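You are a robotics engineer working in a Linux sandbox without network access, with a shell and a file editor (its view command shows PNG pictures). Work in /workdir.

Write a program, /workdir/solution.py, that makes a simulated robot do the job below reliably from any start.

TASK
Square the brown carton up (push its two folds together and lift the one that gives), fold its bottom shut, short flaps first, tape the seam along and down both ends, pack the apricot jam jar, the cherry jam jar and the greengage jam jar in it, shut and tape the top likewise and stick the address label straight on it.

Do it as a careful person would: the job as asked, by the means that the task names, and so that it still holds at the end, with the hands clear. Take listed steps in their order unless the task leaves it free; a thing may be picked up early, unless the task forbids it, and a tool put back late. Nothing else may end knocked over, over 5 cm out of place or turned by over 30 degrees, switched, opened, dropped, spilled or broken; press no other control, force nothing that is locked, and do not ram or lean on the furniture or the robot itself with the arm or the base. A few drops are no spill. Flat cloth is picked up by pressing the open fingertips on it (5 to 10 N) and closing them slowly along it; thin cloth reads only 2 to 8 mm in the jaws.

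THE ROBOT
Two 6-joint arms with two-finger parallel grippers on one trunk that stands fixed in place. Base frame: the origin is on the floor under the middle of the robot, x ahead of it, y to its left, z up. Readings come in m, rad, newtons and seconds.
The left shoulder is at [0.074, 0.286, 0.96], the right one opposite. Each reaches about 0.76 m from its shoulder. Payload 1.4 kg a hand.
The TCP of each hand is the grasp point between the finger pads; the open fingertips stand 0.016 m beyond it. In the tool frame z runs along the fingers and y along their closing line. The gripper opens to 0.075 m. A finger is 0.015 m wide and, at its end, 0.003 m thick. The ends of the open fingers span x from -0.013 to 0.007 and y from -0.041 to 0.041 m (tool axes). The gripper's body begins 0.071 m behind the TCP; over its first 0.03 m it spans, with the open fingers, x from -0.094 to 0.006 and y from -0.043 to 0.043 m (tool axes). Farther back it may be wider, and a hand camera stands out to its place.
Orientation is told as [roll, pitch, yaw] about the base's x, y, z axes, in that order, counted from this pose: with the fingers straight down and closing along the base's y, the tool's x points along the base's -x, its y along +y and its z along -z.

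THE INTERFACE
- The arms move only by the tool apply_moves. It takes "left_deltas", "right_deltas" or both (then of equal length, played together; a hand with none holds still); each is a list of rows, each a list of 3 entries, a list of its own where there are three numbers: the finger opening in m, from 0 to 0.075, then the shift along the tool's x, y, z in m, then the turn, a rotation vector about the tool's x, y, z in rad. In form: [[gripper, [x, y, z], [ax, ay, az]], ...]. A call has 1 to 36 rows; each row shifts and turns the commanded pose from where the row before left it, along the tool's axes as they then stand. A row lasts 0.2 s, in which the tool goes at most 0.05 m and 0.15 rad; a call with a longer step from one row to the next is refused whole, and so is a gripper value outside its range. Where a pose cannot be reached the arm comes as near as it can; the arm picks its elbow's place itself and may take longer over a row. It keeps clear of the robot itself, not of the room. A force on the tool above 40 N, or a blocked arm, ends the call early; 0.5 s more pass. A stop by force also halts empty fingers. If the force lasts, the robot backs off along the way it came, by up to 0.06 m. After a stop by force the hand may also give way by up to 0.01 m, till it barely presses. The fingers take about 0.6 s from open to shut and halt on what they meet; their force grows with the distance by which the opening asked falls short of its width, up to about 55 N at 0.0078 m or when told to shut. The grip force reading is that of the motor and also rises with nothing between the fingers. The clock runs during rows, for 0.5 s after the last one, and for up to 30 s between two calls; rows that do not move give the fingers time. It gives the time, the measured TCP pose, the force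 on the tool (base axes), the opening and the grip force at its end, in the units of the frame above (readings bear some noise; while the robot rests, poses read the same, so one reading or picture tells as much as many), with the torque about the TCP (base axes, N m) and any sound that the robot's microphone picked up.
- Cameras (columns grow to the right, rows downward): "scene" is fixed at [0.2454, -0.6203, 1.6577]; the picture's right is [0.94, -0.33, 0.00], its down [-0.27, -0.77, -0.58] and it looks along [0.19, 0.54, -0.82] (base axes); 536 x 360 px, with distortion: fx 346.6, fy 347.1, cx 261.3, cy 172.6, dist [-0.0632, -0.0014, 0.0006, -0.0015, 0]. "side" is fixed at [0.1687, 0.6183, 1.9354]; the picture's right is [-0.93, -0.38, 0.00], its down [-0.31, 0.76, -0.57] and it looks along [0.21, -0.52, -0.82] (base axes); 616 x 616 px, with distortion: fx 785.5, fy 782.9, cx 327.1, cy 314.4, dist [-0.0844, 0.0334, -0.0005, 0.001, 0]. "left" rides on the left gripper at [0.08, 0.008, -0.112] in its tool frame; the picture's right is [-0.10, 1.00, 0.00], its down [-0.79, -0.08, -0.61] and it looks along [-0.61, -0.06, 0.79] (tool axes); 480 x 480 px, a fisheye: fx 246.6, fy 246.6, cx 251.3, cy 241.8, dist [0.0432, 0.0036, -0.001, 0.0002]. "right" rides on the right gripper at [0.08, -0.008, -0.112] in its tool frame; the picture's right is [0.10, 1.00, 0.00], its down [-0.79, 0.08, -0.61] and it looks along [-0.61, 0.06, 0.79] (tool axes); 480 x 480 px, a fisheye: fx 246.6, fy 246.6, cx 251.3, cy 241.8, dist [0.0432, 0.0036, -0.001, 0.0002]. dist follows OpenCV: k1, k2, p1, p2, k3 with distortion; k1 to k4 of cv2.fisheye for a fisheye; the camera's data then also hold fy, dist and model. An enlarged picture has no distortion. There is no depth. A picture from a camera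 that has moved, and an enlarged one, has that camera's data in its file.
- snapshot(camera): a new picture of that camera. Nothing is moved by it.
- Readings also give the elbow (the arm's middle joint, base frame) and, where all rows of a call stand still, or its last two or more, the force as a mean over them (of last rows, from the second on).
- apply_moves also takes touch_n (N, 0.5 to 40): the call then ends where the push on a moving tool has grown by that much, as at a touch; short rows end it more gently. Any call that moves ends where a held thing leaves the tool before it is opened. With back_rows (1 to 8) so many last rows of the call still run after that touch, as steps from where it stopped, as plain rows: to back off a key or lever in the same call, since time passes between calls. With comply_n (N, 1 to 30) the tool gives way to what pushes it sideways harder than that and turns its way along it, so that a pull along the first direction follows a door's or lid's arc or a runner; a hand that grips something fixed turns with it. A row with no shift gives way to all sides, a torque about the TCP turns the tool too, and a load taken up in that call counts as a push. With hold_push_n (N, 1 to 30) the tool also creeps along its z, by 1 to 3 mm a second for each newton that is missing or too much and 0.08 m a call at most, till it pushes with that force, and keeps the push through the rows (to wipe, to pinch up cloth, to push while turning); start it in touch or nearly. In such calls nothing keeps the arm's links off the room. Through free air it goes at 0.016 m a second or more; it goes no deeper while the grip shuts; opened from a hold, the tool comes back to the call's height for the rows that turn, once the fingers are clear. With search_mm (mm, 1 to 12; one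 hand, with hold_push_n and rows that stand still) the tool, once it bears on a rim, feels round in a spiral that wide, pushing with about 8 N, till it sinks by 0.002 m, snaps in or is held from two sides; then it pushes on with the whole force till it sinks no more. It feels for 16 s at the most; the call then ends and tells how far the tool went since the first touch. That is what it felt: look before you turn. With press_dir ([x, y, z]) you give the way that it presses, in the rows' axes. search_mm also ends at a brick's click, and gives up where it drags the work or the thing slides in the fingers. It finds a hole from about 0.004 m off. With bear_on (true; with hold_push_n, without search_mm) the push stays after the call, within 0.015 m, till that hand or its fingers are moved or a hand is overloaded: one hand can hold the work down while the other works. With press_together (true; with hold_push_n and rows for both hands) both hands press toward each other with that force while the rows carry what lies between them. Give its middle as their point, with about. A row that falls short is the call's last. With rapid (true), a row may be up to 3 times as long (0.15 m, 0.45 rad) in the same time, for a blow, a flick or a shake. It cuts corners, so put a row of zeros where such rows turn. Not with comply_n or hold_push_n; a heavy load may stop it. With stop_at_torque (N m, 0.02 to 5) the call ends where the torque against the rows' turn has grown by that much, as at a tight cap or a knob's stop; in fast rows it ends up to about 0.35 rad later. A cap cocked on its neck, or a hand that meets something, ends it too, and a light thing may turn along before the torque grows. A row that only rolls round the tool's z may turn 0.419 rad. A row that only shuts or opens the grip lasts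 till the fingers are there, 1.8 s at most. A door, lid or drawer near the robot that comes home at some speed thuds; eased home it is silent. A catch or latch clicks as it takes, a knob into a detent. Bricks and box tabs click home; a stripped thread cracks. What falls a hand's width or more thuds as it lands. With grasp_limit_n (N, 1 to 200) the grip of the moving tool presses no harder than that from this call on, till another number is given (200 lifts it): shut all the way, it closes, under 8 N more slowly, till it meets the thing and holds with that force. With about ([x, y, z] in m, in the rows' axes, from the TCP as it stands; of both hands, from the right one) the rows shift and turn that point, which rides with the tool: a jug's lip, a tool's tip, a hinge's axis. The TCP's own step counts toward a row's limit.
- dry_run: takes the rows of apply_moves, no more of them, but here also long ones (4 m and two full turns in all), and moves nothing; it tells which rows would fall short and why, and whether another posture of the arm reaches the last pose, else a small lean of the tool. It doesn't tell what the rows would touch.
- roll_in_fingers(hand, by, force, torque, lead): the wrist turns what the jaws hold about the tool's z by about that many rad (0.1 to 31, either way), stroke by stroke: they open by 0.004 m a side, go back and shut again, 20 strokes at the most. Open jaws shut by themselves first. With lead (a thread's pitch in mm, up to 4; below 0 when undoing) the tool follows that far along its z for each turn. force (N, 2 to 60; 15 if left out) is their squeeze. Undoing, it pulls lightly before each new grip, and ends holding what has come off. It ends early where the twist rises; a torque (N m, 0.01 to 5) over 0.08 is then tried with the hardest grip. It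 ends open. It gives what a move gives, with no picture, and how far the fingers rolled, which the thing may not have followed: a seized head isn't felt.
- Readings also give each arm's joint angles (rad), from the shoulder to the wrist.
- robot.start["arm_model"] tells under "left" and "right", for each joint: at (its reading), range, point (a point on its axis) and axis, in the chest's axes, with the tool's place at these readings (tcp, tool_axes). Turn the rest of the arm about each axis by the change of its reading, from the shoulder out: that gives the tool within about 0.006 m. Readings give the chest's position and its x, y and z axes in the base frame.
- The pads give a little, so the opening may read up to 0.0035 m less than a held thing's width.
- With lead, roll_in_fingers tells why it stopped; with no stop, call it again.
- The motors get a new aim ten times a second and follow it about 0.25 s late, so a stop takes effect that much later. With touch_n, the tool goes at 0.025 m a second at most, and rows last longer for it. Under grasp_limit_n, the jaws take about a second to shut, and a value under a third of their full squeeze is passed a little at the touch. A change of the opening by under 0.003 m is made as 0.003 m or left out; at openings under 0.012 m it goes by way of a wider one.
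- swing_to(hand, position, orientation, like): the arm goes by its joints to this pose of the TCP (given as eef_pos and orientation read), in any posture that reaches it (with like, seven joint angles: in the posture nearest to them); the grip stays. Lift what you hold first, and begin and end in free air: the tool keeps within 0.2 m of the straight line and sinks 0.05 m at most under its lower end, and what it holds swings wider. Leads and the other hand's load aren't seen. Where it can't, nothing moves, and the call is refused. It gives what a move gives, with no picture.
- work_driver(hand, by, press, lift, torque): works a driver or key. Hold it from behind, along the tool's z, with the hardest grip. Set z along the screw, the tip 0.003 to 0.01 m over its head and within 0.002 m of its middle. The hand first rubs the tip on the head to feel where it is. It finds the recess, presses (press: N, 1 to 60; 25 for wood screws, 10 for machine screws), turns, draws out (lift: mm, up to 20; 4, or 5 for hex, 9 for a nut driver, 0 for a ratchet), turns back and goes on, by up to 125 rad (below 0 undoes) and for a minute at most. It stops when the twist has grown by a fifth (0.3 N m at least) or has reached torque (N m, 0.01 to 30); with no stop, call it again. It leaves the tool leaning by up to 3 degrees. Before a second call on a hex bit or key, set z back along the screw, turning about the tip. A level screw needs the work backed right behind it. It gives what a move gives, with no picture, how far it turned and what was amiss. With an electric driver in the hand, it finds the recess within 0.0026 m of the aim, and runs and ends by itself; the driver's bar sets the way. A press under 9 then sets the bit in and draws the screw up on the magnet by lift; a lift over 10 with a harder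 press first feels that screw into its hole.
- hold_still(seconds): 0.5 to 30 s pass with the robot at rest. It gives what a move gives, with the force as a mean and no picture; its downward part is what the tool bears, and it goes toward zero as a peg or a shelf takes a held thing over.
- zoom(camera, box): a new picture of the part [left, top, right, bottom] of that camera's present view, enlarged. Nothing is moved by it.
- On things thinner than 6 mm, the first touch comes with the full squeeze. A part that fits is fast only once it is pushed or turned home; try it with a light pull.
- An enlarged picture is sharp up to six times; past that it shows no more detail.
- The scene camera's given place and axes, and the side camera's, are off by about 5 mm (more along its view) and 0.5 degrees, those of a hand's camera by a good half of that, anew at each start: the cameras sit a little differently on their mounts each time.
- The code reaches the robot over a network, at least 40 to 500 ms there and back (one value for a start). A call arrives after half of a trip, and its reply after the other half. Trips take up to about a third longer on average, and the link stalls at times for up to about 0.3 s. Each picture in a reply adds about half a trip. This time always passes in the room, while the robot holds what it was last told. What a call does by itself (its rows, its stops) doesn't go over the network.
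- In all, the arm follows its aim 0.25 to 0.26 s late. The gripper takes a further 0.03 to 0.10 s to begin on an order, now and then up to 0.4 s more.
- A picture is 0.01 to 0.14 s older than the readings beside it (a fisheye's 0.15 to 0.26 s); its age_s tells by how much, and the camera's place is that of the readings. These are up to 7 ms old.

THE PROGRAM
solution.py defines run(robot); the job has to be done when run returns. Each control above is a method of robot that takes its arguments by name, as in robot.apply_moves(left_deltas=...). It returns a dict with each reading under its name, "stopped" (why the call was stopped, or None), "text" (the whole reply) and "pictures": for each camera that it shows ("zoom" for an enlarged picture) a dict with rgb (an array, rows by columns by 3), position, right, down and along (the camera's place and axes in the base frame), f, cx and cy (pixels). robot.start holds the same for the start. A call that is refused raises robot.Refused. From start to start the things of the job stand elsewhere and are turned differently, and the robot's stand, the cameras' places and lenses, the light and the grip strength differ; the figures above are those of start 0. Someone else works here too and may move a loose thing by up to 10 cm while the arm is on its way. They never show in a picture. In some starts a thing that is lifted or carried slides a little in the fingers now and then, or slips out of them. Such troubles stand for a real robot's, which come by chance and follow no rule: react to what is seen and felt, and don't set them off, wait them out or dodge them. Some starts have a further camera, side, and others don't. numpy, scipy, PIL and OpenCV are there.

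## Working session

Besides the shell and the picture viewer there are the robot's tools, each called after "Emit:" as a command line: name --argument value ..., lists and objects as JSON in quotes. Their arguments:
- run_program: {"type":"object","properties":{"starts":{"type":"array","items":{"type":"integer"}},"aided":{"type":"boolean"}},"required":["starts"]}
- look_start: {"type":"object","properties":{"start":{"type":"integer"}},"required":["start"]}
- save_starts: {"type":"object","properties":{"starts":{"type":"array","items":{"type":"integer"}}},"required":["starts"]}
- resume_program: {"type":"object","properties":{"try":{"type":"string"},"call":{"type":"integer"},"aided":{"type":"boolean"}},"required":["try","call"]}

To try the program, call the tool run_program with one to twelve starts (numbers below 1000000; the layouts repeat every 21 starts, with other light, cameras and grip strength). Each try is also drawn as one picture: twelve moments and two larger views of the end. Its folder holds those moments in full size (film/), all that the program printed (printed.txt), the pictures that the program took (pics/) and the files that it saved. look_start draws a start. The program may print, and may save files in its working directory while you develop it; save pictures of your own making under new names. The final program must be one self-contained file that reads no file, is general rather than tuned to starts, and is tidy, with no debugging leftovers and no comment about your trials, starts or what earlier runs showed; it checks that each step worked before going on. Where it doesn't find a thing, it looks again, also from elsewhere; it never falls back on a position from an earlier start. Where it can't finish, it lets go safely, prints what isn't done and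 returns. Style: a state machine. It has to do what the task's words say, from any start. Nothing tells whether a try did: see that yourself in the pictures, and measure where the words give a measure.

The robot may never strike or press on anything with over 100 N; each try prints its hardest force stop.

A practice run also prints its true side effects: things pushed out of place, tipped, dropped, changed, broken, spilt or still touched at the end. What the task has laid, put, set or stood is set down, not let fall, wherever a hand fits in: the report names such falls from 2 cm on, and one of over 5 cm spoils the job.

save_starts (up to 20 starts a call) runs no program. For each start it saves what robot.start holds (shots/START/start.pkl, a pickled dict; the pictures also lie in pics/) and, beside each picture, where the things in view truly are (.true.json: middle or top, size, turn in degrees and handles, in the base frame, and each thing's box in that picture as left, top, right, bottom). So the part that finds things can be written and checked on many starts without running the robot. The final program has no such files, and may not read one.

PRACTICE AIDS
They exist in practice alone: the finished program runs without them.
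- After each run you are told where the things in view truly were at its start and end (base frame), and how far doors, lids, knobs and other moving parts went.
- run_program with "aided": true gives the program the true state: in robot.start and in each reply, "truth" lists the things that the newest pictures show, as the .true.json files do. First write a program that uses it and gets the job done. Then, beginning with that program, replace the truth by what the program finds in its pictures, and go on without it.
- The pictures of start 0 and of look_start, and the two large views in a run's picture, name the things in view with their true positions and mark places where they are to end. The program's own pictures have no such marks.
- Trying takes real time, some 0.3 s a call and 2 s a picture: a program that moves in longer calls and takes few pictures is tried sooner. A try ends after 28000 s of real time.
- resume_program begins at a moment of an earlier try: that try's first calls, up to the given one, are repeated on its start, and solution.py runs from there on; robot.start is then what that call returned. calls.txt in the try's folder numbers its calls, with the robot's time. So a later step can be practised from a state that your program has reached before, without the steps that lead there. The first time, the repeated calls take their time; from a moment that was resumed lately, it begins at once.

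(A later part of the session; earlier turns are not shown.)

View /workdir/runs/100_start72/film.png

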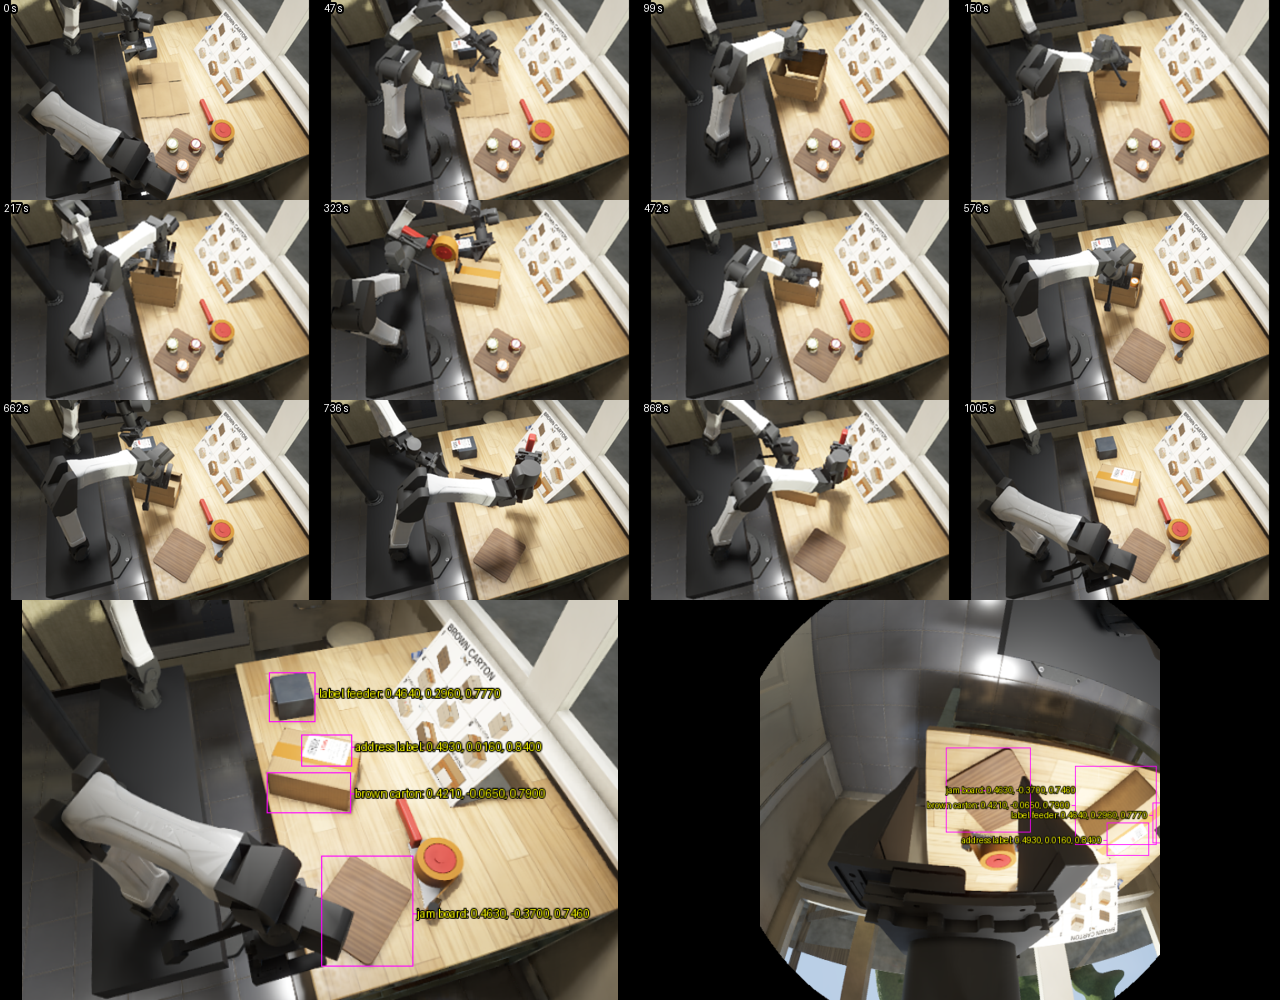

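View /workdir/runs/100_start66/film.png

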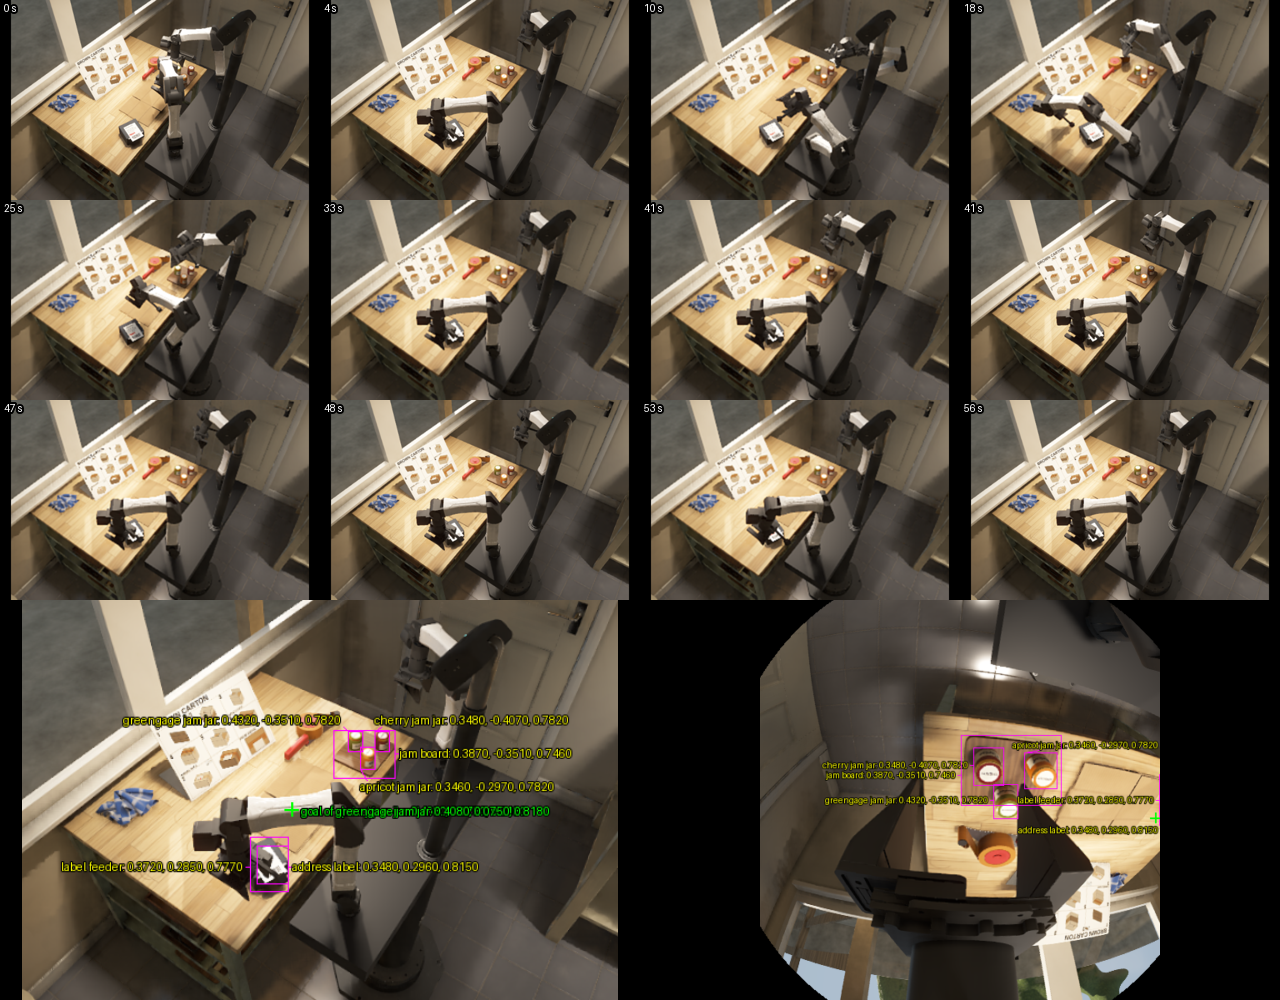

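```bash
cd /workdir && python3 - <<'E'
from PIL import Image, ImageDraw
S=[63,65,67,69,71,64,68,70]
W=Image.new('RGB',(1280*2*3//4,400*4*3//4))
for i,s in enumerate(S):
    im=Image.open(f'runs/100_start{s}/film.png').convert('RGB')
    c=im.crop((0,im.height-400,1280,im.height)).resize((960,300))
    ImageDraw.Draw(c).text((470,4),str(s),fill='cyan')
    W.paste(c,((i%2)*960,(i//2)*300))
W.save('/tmp/ends.png')
E
ls runs/100_start63/pics | tail -12; sed -n '887,1037p' solution.py | cut -c1-175
```

```text
501_scene.json
501_scene.png
502_side.json
502_side.png
533_right.json
533_right.png
534_scene.json
534_scene.png
535_side.json
535_side.png
536_right.json
536_right.png
class Seer(Body):
    """The arms together with the cameras."""
    def __init__(self, robot):
        super().__init__(robot)
        self.fixed = [camera for camera in robot.start['pictures'] if camera not in HANDS]
        self.mounts = {camera: np.zeros(6) for camera in (*self.fixed, *HANDS)}

    def park(self, *hands):
        aims = {hand: Aim(vec(.24, .46 if hand == 'left' else -.46, 1.02), DOWN, by_joints=True) for hand in hands}
        self.move(speed=.3, **aims)
        for hand in hands:
            if self.arms[hand].astray:
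                self.swing(hand, aims[hand])

    def picture(self, camera):
        picture = self.call('snapshot', camera=camera)['pictures'][camera]
        picture = {**picture, 'camera': camera, 'q': self.arms[camera].q if camera in HANDS else None,
                   'axes': np.column_stack([picture['right'], picture['down'], picture['along']])}
        picture = corrected(picture, np.zeros(6), self.mounts[camera])
        return with_edges(unblocked(picture, [(arm.p, arm.R, arm.width) for arm in self.arms.values()]))

    def look(self, *cameras):
        return [self.picture(camera) for camera in cameras]

    def calibrate(self):
        """Looks at the table from several postures, to learn how the hands and cameras truly lie; gives the pictures."""
        self.park(*HANDS)
        pictures = self.look(*self.fixed)
        for postures in LOOKOUTS, (LOOKOUTS[:0:-1] + LOOKOUTS[-2::-1]) / 2:
            for posture in postures:
                self.move(speed=.3, rest=1, **{hand: Aim(*fk(hand, posture)[:2], .075, by_joints=True) for hand in HANDS})
                pictures += self.look(*HANDS)
            zeros, mounts, agreeing = calibration(pictures)
            if min(agreeing[hand] for hand in HANDS) >= 200:
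                break
        self.mounts = mounts
        for hand in HANDS:
            self.arms[hand].set_zeros(zeros[hand])
        return [corrected(picture, np.zeros(6), mounts[picture['camera']]) for picture in pictures]

    def find(self, kind, guess, *cameras, **options):
        """Finds a thing where it should be, with these cameras, the first of them a hand's; if it does not show clearly there, searches."""
        pictures = self.look(*cameras)
        score, thing = kind.locate(pictures, guess, CLOSE, **options)
        if score >= kind.sure:
            return thing
        pictures += self.look(*(camera for camera in self.fixed if camera not in cameras))
        return self.search(kind, guess, cameras[0], pictures, **options)

    def search(self, kind, guess, hand, pictures, reach=WIDELY, **options):
        """Looks for a thing all round the guess: in these pictures, then with that hand from other places."""
        for aside in None, 0, .1:
            if aside is not None:
                pictures = self.overlook(hand, guess.centre, aside)
            score, thing = max((kind.locate(pictures, guess, within, **options) for within in (CLOSE, reach)), key=lambda fit: fit[0])
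            if score >= kind.least:
                return thing
        raise Trouble('cannot find ' + kind.name)

    def overlook(self, hand, place, aside):
        """Lifts a hand to look at that place from its own side, and brings it back; gives its picture and the fixed cameras'."""
        back, home = self.arms[hand].aim, unit((BASE[hand] - place) * [1, 1, 0])
        lifted = leaning(hand, back.but(Z * .05), -Y)
        post = vec(place[0], place[1], TABLE + .31) + home * .14 + Y * aside * np.sign(BASE[hand][1])
        self.move(speed=.2, **{hand: [lifted, facing(hand, post, place, .1).but(grip=back.grip, by_joints=True)]})
        pictures = self.look(hand, *self.fixed)
        self.move(speed=.2, **{hand: [lifted.but(by_joints=True), back]})
        return pictures

    def close_in(self, kind, thing, cameras, *stages, **options):
        """Comes up to a thing and looks after each stage, which gives the hands' ways; begins anew if the thing has been moved."""
        for _ in range(5):
            for stage in stages:
                ways = stage(thing)
                self.move(speed=.25 if stage is stages[0] else .16, **ways)
                if stage is stages[-1]:
                    self.settle(*ways)
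                expected, thing = thing, self.find(kind, thing, *cameras, **options)
                if norm((thing.centre - expected.centre)[:2]) > .02:
                    break
            else:
                return thing
        raise Trouble(kind.name + ' does not stay in place')

    def peer(self, box, *hands):
        """Pictures of the carton from these hands, at a distance, and from the fixed cameras."""
        self.move(speed=.3, **{hand: peering(hand, box) for hand in hands})
        return self.look(*hands, *self.fixed)


JAR_NAMES = 'apricot', 'cherry', 'greengage'
TASKS = ('square the carton up', 'fold the bottom shut', 'tape the bottom', *(f'pack the {name} jam jar' for name in JAR_NAMES),
         'fold the top shut', 'tape the top', 'stick the label on straight')
JAR_TOP, LABEL_HEIGHT = .812, .815
JAR_LOAD, GUN_LOAD = (1.5, TIP), (4., vec(.09, -.02, 0))
CARD_WIDTHS, JAR_WIDTHS, GUN_WIDTHS = (.001, .0055), (.04, .058), (.017, .027)
ROLLER, RADIUS, HOOK_TIP = vec(.1965, .0333, -.004), .012, vec(-.003, .033, .016)
SLANT, HELD_AT, SET_ANGLE = .1, .235, 24


def holds(arm, widths):
    return widths[0] < arm.width < widths[1]


def hook(flat, s, d, z, tilt=None, force=NONE):
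    """The right hand with the tip of its lower finger at the flat carton; left to itself it lies as low as it can."""
    if tilt is None:
        tilt = hook_tilt(flat)
    return Aim(flat.at(s, d, z), flat.Q @ rz(SLANT) @ ry(-tilt) @ rz(math.pi / 2) @ DOWN, .06, force, HOOK_TIP)


def hook_tilt(flat):
    return first_in_reach(np.arange(.95, .6, -.05), lambda tilt: [('right', hook(flat, .275, .146, -.005, tilt))])


def pin(flat, z, force=NONE):
    """The left hand, shut, over the flat carton's far flap."""
    return Aim(flat.at(.125, -.105, z), rz(-.6) @ ry(-.8) @ rz(1.25) @ DOWN, 0, force, TIP)


def hanging(place, yaw, tilt):
    """The right hand with the carton hanging from it, and the carton's axes: along, up its flaps, across."""
    Q = rz(yaw) @ ry(math.pi / 2 - tilt)
    aim = Aim(place, Q @ rz(SLANT) @ ry(-math.pi / 2) @ rz(math.pi / 2) @ DOWN, 0, point=TIP)
    return aim, Q @ -Y, Q @ -X, Q @ Z


def raised(aim, z):
    """The right hand that much higher, and as far back and leaning as its reach asks for."""
    out = (aim.p - BASE['right']) * [1, 1, 0]
    return leaning('right', aim.but(Z * z - unit(out) * max(0, norm(out) - .57) * z * 7), -Y)


def straddle(box, opening, h, down=0.):
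    """The left hand at the near end, a finger on each long flap."""
    return Aim(box.at(-.078, 0, h), frame(rotv(-box.w * .4) @ -Z, x=-box.e), opening, -Z * down, TIP + X * .008)


def steady(box, t, h, down=0.):
    """The left hand round the left upper edge of the shut carton."""
    R = frame(rotv(-box.e * .6) @ -Z, x=-box.e)
    return leaning('left', Aim(box.at(-.015, t, h), R, .05, -Z * down, pad(.05, -1)), -box.w, .4)


def pinching(label, slant, tilt, grip=0, back=0.):
    """The left hand at the near end of a label, slanting across it and tilted about its short side."""
    Q = rz(label.yaw)
    R = Q @ ry(tilt) @ rz(slant) @ frame(X, y=-Z)
    return Aim(label.centre + Q @ vec(-.042, -.015 * slant, 0) - R[:, 2] * back, R, grip, point=TIP)
```

View /tmp/ends.png

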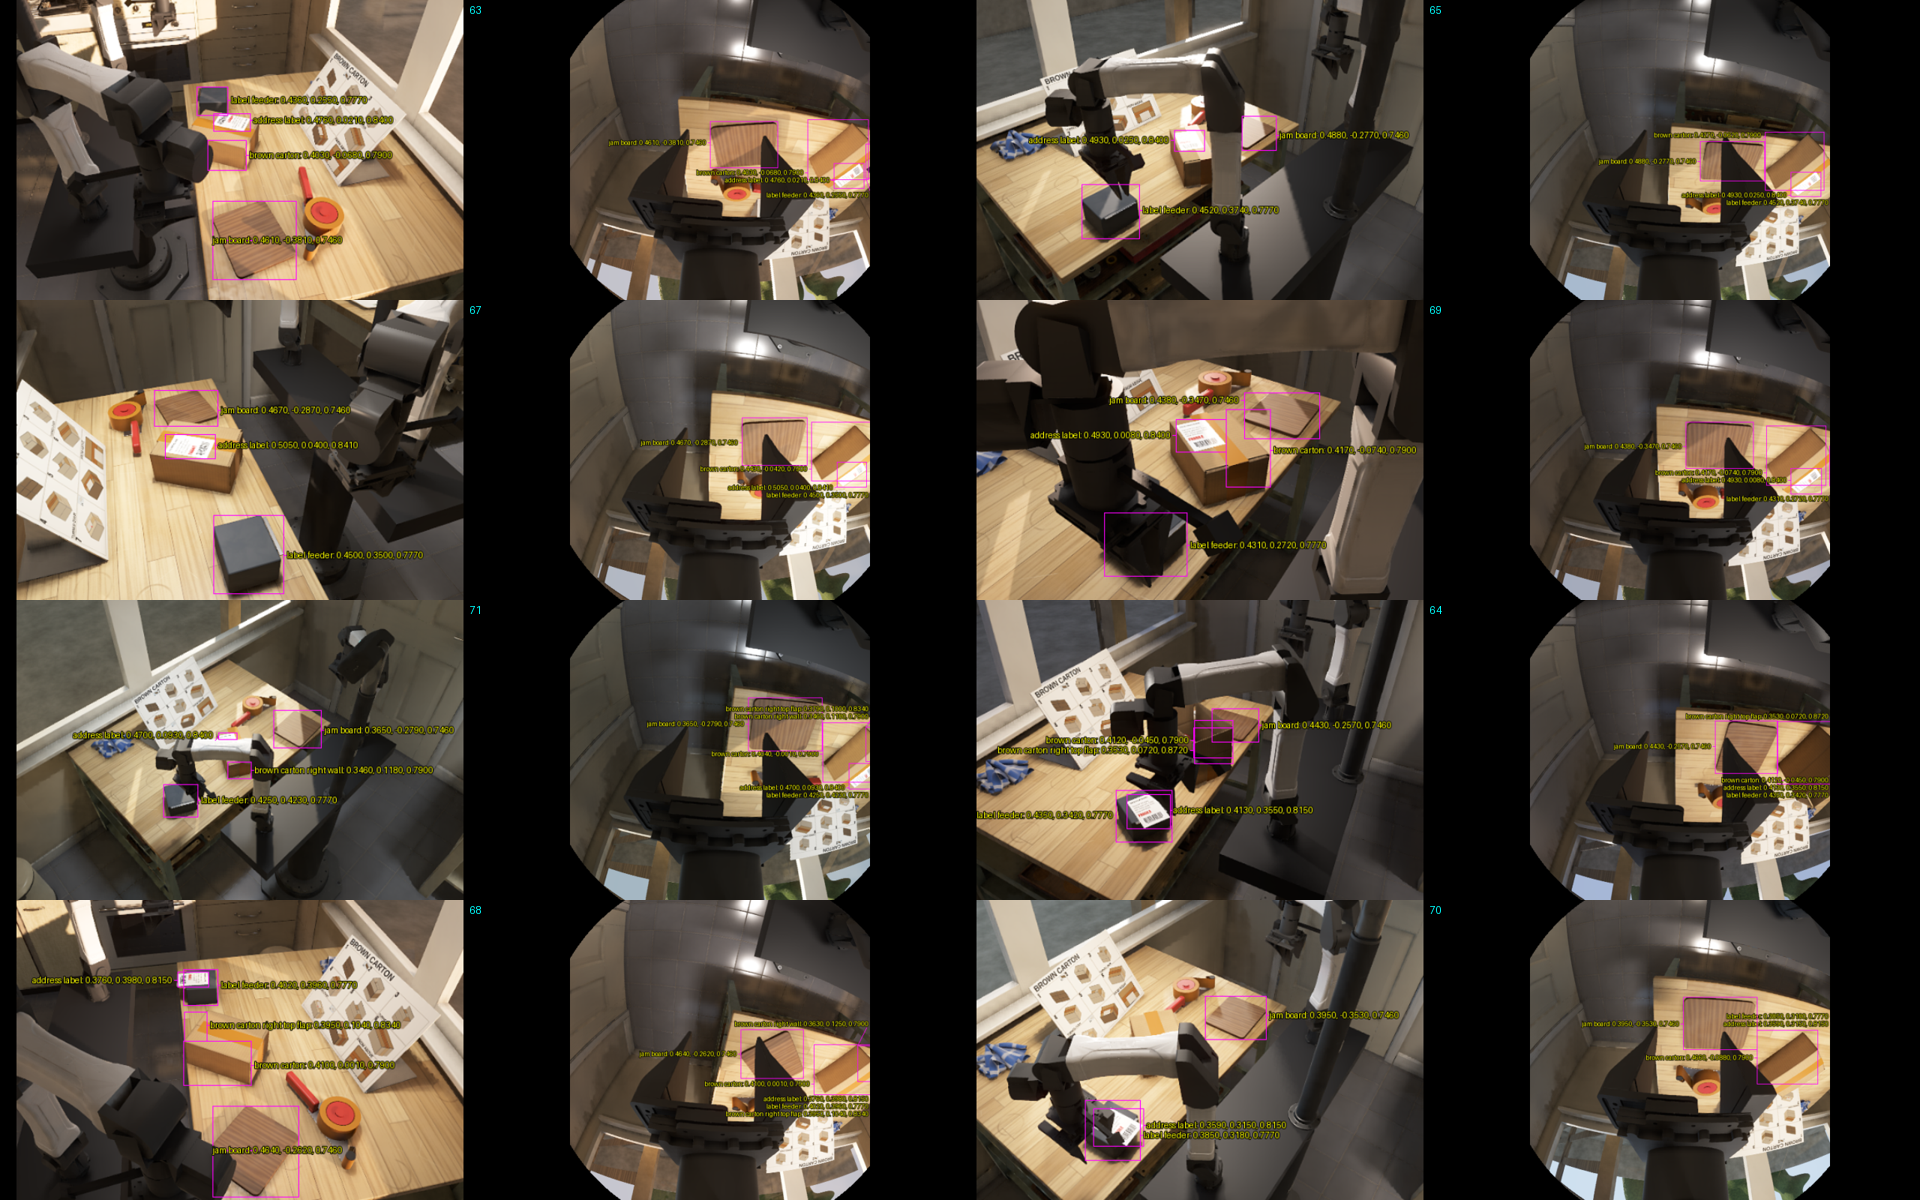

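View /workdir/runs/100_start64/film.png

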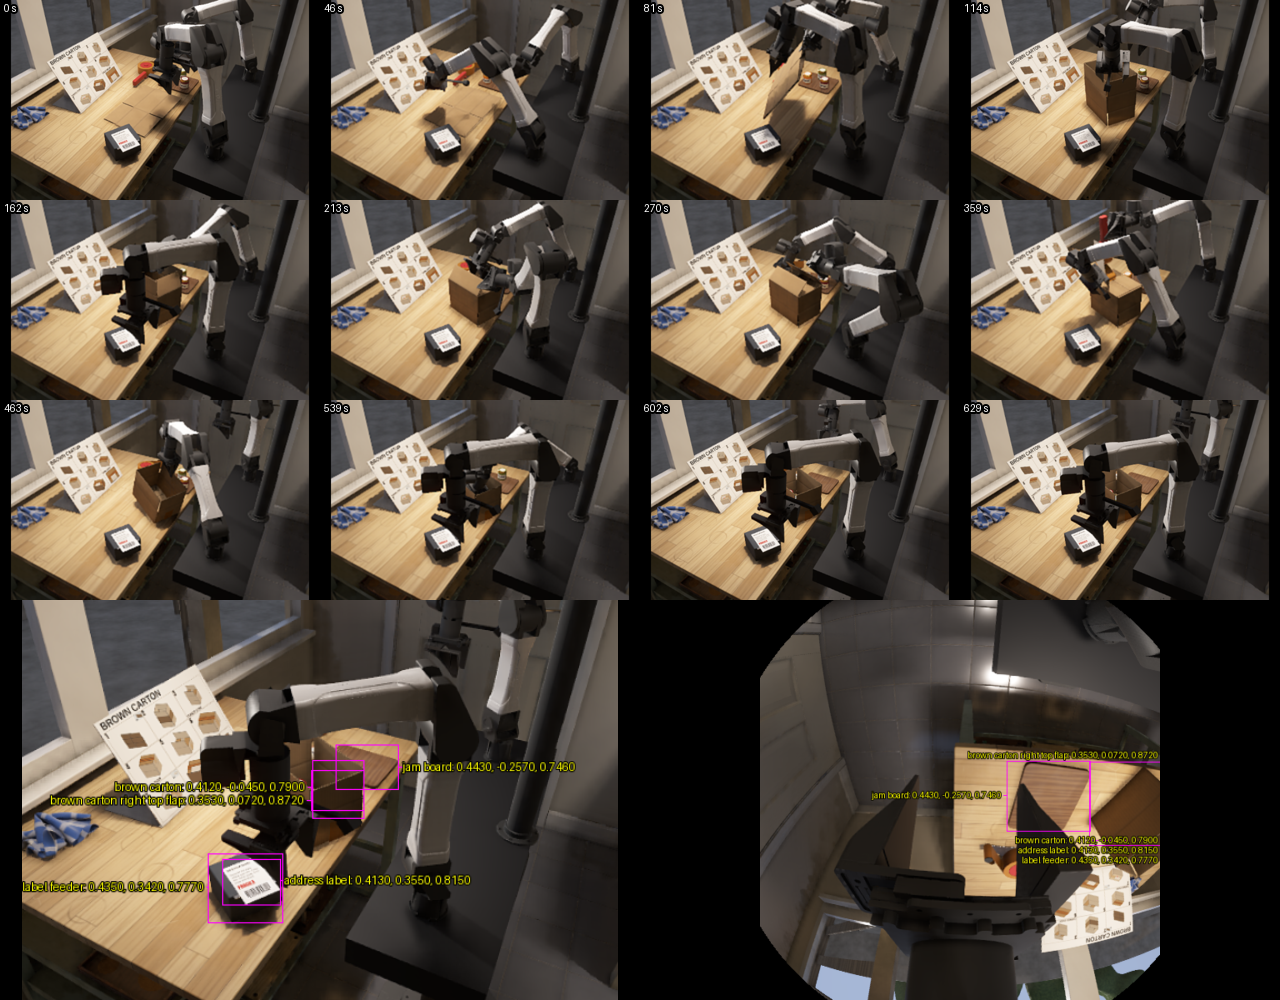

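```bash
cd /workdir && grep -n "def survey" -A34 solution.py | cut -c1-185; grep -n "could not tape" -B42 -A12 solution.py | cut -c1-185; sed -n 834,841p solution.py; grep -n "def pack" -A50 solution.py | cut -c1-185; for s in 68 70; do ls runs/100_start$s/pics/*.png | tail -22 | xargs -n1 basename | tr '\n' ' '; echo; done
```

```text
1059:    def survey(self):
1060-        """Finds the things of the job, and picks a spot for the carton that is on the table and clear of them."""
1061-        pictures = self.calibrate()
1062-        left, right = ([picture for picture in pictures if picture['camera'] != other][:4] for other in ('right', 'left'))
1063-        self.park(*HANDS)
1064-        self.flat = self.search(FLAT, Flat((.48, .03), rad(8)), 'right', pictures[:len(self.fixed) + 4], .14)
1065-        self.gun = self.search(GUN._replace(least=.25), Pose(vec(.64, -.24, TABLE), -math.pi / 2), 'right', right, .13)
1066-        self.jars = self.search(JARS, Pose(vec(.44, -.33, JAR_TOP), 0), 'right', right, .21)
1067-        self.label = self.search(LABEL, Pose(vec(.42, .33, LABEL_HEIGHT), 0), 'left', left, .15)
1068-        jars, gun = np.mean([jar.centre for jar in self.jars], 0), self.gun.centre
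1069-        y = np.clip(gun[1] + .215 - (gun[0] - .6) * .4, np.clip(jars[1] + .275, -.01, .04), .055)
1070-        x = np.clip(min(self.label.centre[0] + .04, jars[0] - .01), .45, .48)
1071-        self.spot = Box((x, y), WORK_YAW + rad(np.interp(y, [.015, .055], [0, 3])), SEAM_ON_FLAPS)
1072-        return 'pry'
1073-
1074-    def pry(self):
1075-        """Slides a finger under the upper bottom flap of the flat carton, against the other hand, and pinches it."""
1076-        attempt = self.attempt('open the flat carton', 7)
1077-        firm, s, higher = ((1, .26, 0), (1.2, .25, .003), (1, .265, -.002), (.8, .255, .005))[attempt % 4]
1078-        flat = self.flat = self.close_in(
1079-            FLAT, self.flat, ('right', 'left'),
1080-            lambda flat: dict(left=pin(flat, .13).but(by_joints=True), right=hook(flat, .265, .13, .15).but(by_joints=True)),
1081-            lambda flat: dict(left=pin(flat, .04), right=hook(flat, .265, .1, .03)))
1082-        push, low = unit(-flat.n - flat.e * .48), hook_tilt(flat)
1083-        self.move(left=pin(flat, .008, -Z * 2), right=hook(flat, .265, .1, .006, force=-Z * 2), speed=.05)
1084-        level = self.right.at(HOOK_TIP)[2] - TABLE - .005 + higher
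1085-        self.move(left=pin(flat, .008, -Z * 6 - push), speed=.07,
1086-                  right=[hook(flat, .27, .11, level + .022), hook(flat, .275, .146, level + .016), hook(flat, .275, .144, level)])
1087-        self.settle('right', within=.0015)
1088-        for place, tilt, force, speed in (((s, .11, level - .002), low, 0, .05), ((s, .11, level - .002), low, firm, .05),
1089-                                          ((s, .11, level + .012), low + .05, 2.2 * firm, .025),
1090-                                          ((s - .002, .102, level + .07), 1.02, 2.4 * firm, .05), ((.248, .079, level + .06), 1.02, 3.2, .05)):
1091-            stopped = self.move(right=hook(flat, *place, tilt, push * force + Z * (force > 1.5) * .5), speed=speed)
1092-            if stopped:
1093-                break
def locate_jar(pictures, guess, reach):
    """The jar within reach of the guess that is most like it."""
    def likeness(lid):
        return min(lid[0], .45) - abs(lid[1].hue - guess.hue) / 200 - norm(lid[1].centre - guess.centre) / 2

    lids = [lid for lid in lids_near(pictures, guess.centre, reach) if norm(lid[1].centre - guess.centre) < reach + .005]
    return max(lids, key=likeness, default=(0., guess))

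1672:    def pack(self):
1673-        """Sets the next jar into the carton; the hand's wide side goes toward the carton's middle."""
1674-        task = f'pack the {JAR_NAMES[self.packed]} jam jar'
1675-        self.attempt(task, 4)
1676-        s, turn, tilt = ((.067, 0, .5), (.003, 0, .02), (-.064, math.pi, .3))[self.packed]
1677-
1678-        def holding(place, yaw):
1679-            return Aim(place, rz(yaw) @ rx(math.pi) @ ry(tilt), .075, point=TIP)
1680-
1681-        def grip_at(jar):
1682-            grips = [holding(jar.centre - Z * .018, yaw) for yaw in (*np.arange(1.6, 3.2, .1), *np.arange(1.5, .6, -.1))]
1683-            return first_in_reach(grips, lambda aim: [('right', aim), ('right', aim.but(Z * .05))], .15)
1684-
1685-        def inside(box, s, z, grip=0):
1686-            aim = leaning('right', holding(box.centre + box.way(s, 0, z), box.yaw + turn).but(grip=grip), box.e)
1687-            return aim.but(box.w * (aim.R[:, 2] @ box.w) * np.clip(.174 - z, 0, .1) * .7)
1688-
1689-        jar = self.jars[self.packed] = self.close_in(
1690-            JAR, self.jars[self.packed], ('right',),
1691-            lambda jar: dict(right=raised(grip_at(jar), .17).but(by_joints=True)),
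1692-            lambda jar: dict(right=grip_at(jar).but(Z * .05)))
1693-        self.grasp(grip_at(jar))
1694-        if not self.lift(grip_at(jar), JAR_WIDTHS, JAR_LOAD):
1695-            return 'pack'
1696-        box = self.box = self.close_in(BOX, self.box, ('right',), lambda box: dict(right=inside(box, s * .5, .245).but(by_joints=True)))
1697-        if not self.carries(JAR_WIDTHS):
1698-            return 'pack'
1699-        self.move(right=[inside(box, s * .5, .19), inside(box, s * .7, .14), inside(box, s, .1), inside(box, s, .075)], speed=.08)
1700-        self.move(right=inside(box, s, .052), speed=.04)
1701-        self.right.load = self.taken_at = None
1702-        self.move(right=inside(box, s, .05), speed=.04)
1703-        self.move(right=inside(box, s, .052, .064), rest=2)
1704-        self.move(right=[inside(box, s * share, z, .064) for share, z in ((1, .085), (.7, .14), (.5, .21))], speed=.1)
1705-        if JAR.locate(self.look('right'), Jar(box.centre + box.way(s, 0, JAR_TOP - TABLE - .004), jar.hue), .04)[0] > .2:
1706-            self.done(task)
1707-        self.packed += 1
1708-        if self.packed < len(self.jars):
1709-            return 'pack'
1710-        self.refind(box)
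1711-        return 'crease'
1712-
1713-    def fetch_label(self):
1714-        """Pinches the label where it stands out over the feeder and lifts it off."""
1715-        self.attempt('pick up the label', 4)
1716-        self.park('right')
1717-        goal = Pose(self.box.at(0, .028, .006), self.box.yaw)
1718-
1719-        def poses(option):
1720-            return [('left', aim) for aim in (pinching(self.label, *option), pinching(self.label, *option, back=.04), pinching(goal, option[0], .55))]
1721-
1722-        slant, tilt = first_in_reach([(slant, tilt) for tilt in (.55, .7, .85, 1.) for slant in (-.3, -.5, -.7, .3)], poses, .12)
503_left.png 504_scene.png 505_side.png 519_left.png 521_left.png 523_left.png 569_left.png 571_left.png 573_left.png 633_left.png 634_scene.png 635_side.png 637_left.png 639_left.png 690_left.png 692_left.png 694_left.png 741_left.png 742_scene.png 743_side.png 745_left.png 747_left.png 
460_left.png 461_scene.png 462_side.png 476_left.png 478_left.png 535_left.png 539_left.png 590_left.png 591_scene.png 592_side.png 596_left.png 598_left.png 602_left.png 651_left.png 653_left.png 657_left.png 707_left.png 709_left.png 713_left.png 759_left.png 761_left.png 765_left.png 
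```

```bash
cd /workdir && python3 - <<'E'
from PIL import Image, ImageDraw
import glob
W=Image.new('RGB',(400*5,400*4))
for r,s in enumerate([68,70]):
    fs=sorted(glob.glob(f'runs/100_start{s}/pics/*.png'))
    fs=[f for f in fs if 'left' in f or 'right' in f or 'side' in f][-10:]
    for i,f in enumerate(fs):
        im=Image.open(f).convert('RGB'); im.thumbnail((400,400))
        ImageDraw.Draw(im).text((4,4),f'{s} '+f.split('/')[-1],fill='cyan')
        W.paste(im,((i%5)*400,(r*2+i//5)*400))
W.save('/tmp/t.png')
W=Image.new('RGB',(480*3,480*2))
for i,n in enumerate(['026_right','028_side','032_right','034_side','021_right','003_side']):
    im=Image.open(f'runs/100_start66/pics/{n}.png').convert('RGB'); im.thumbnail((480,480)); W.paste(im,((i%3)*480,(i//3)*480))
W.save('/tmp/j.png')
E
```

```text
(no output)
```

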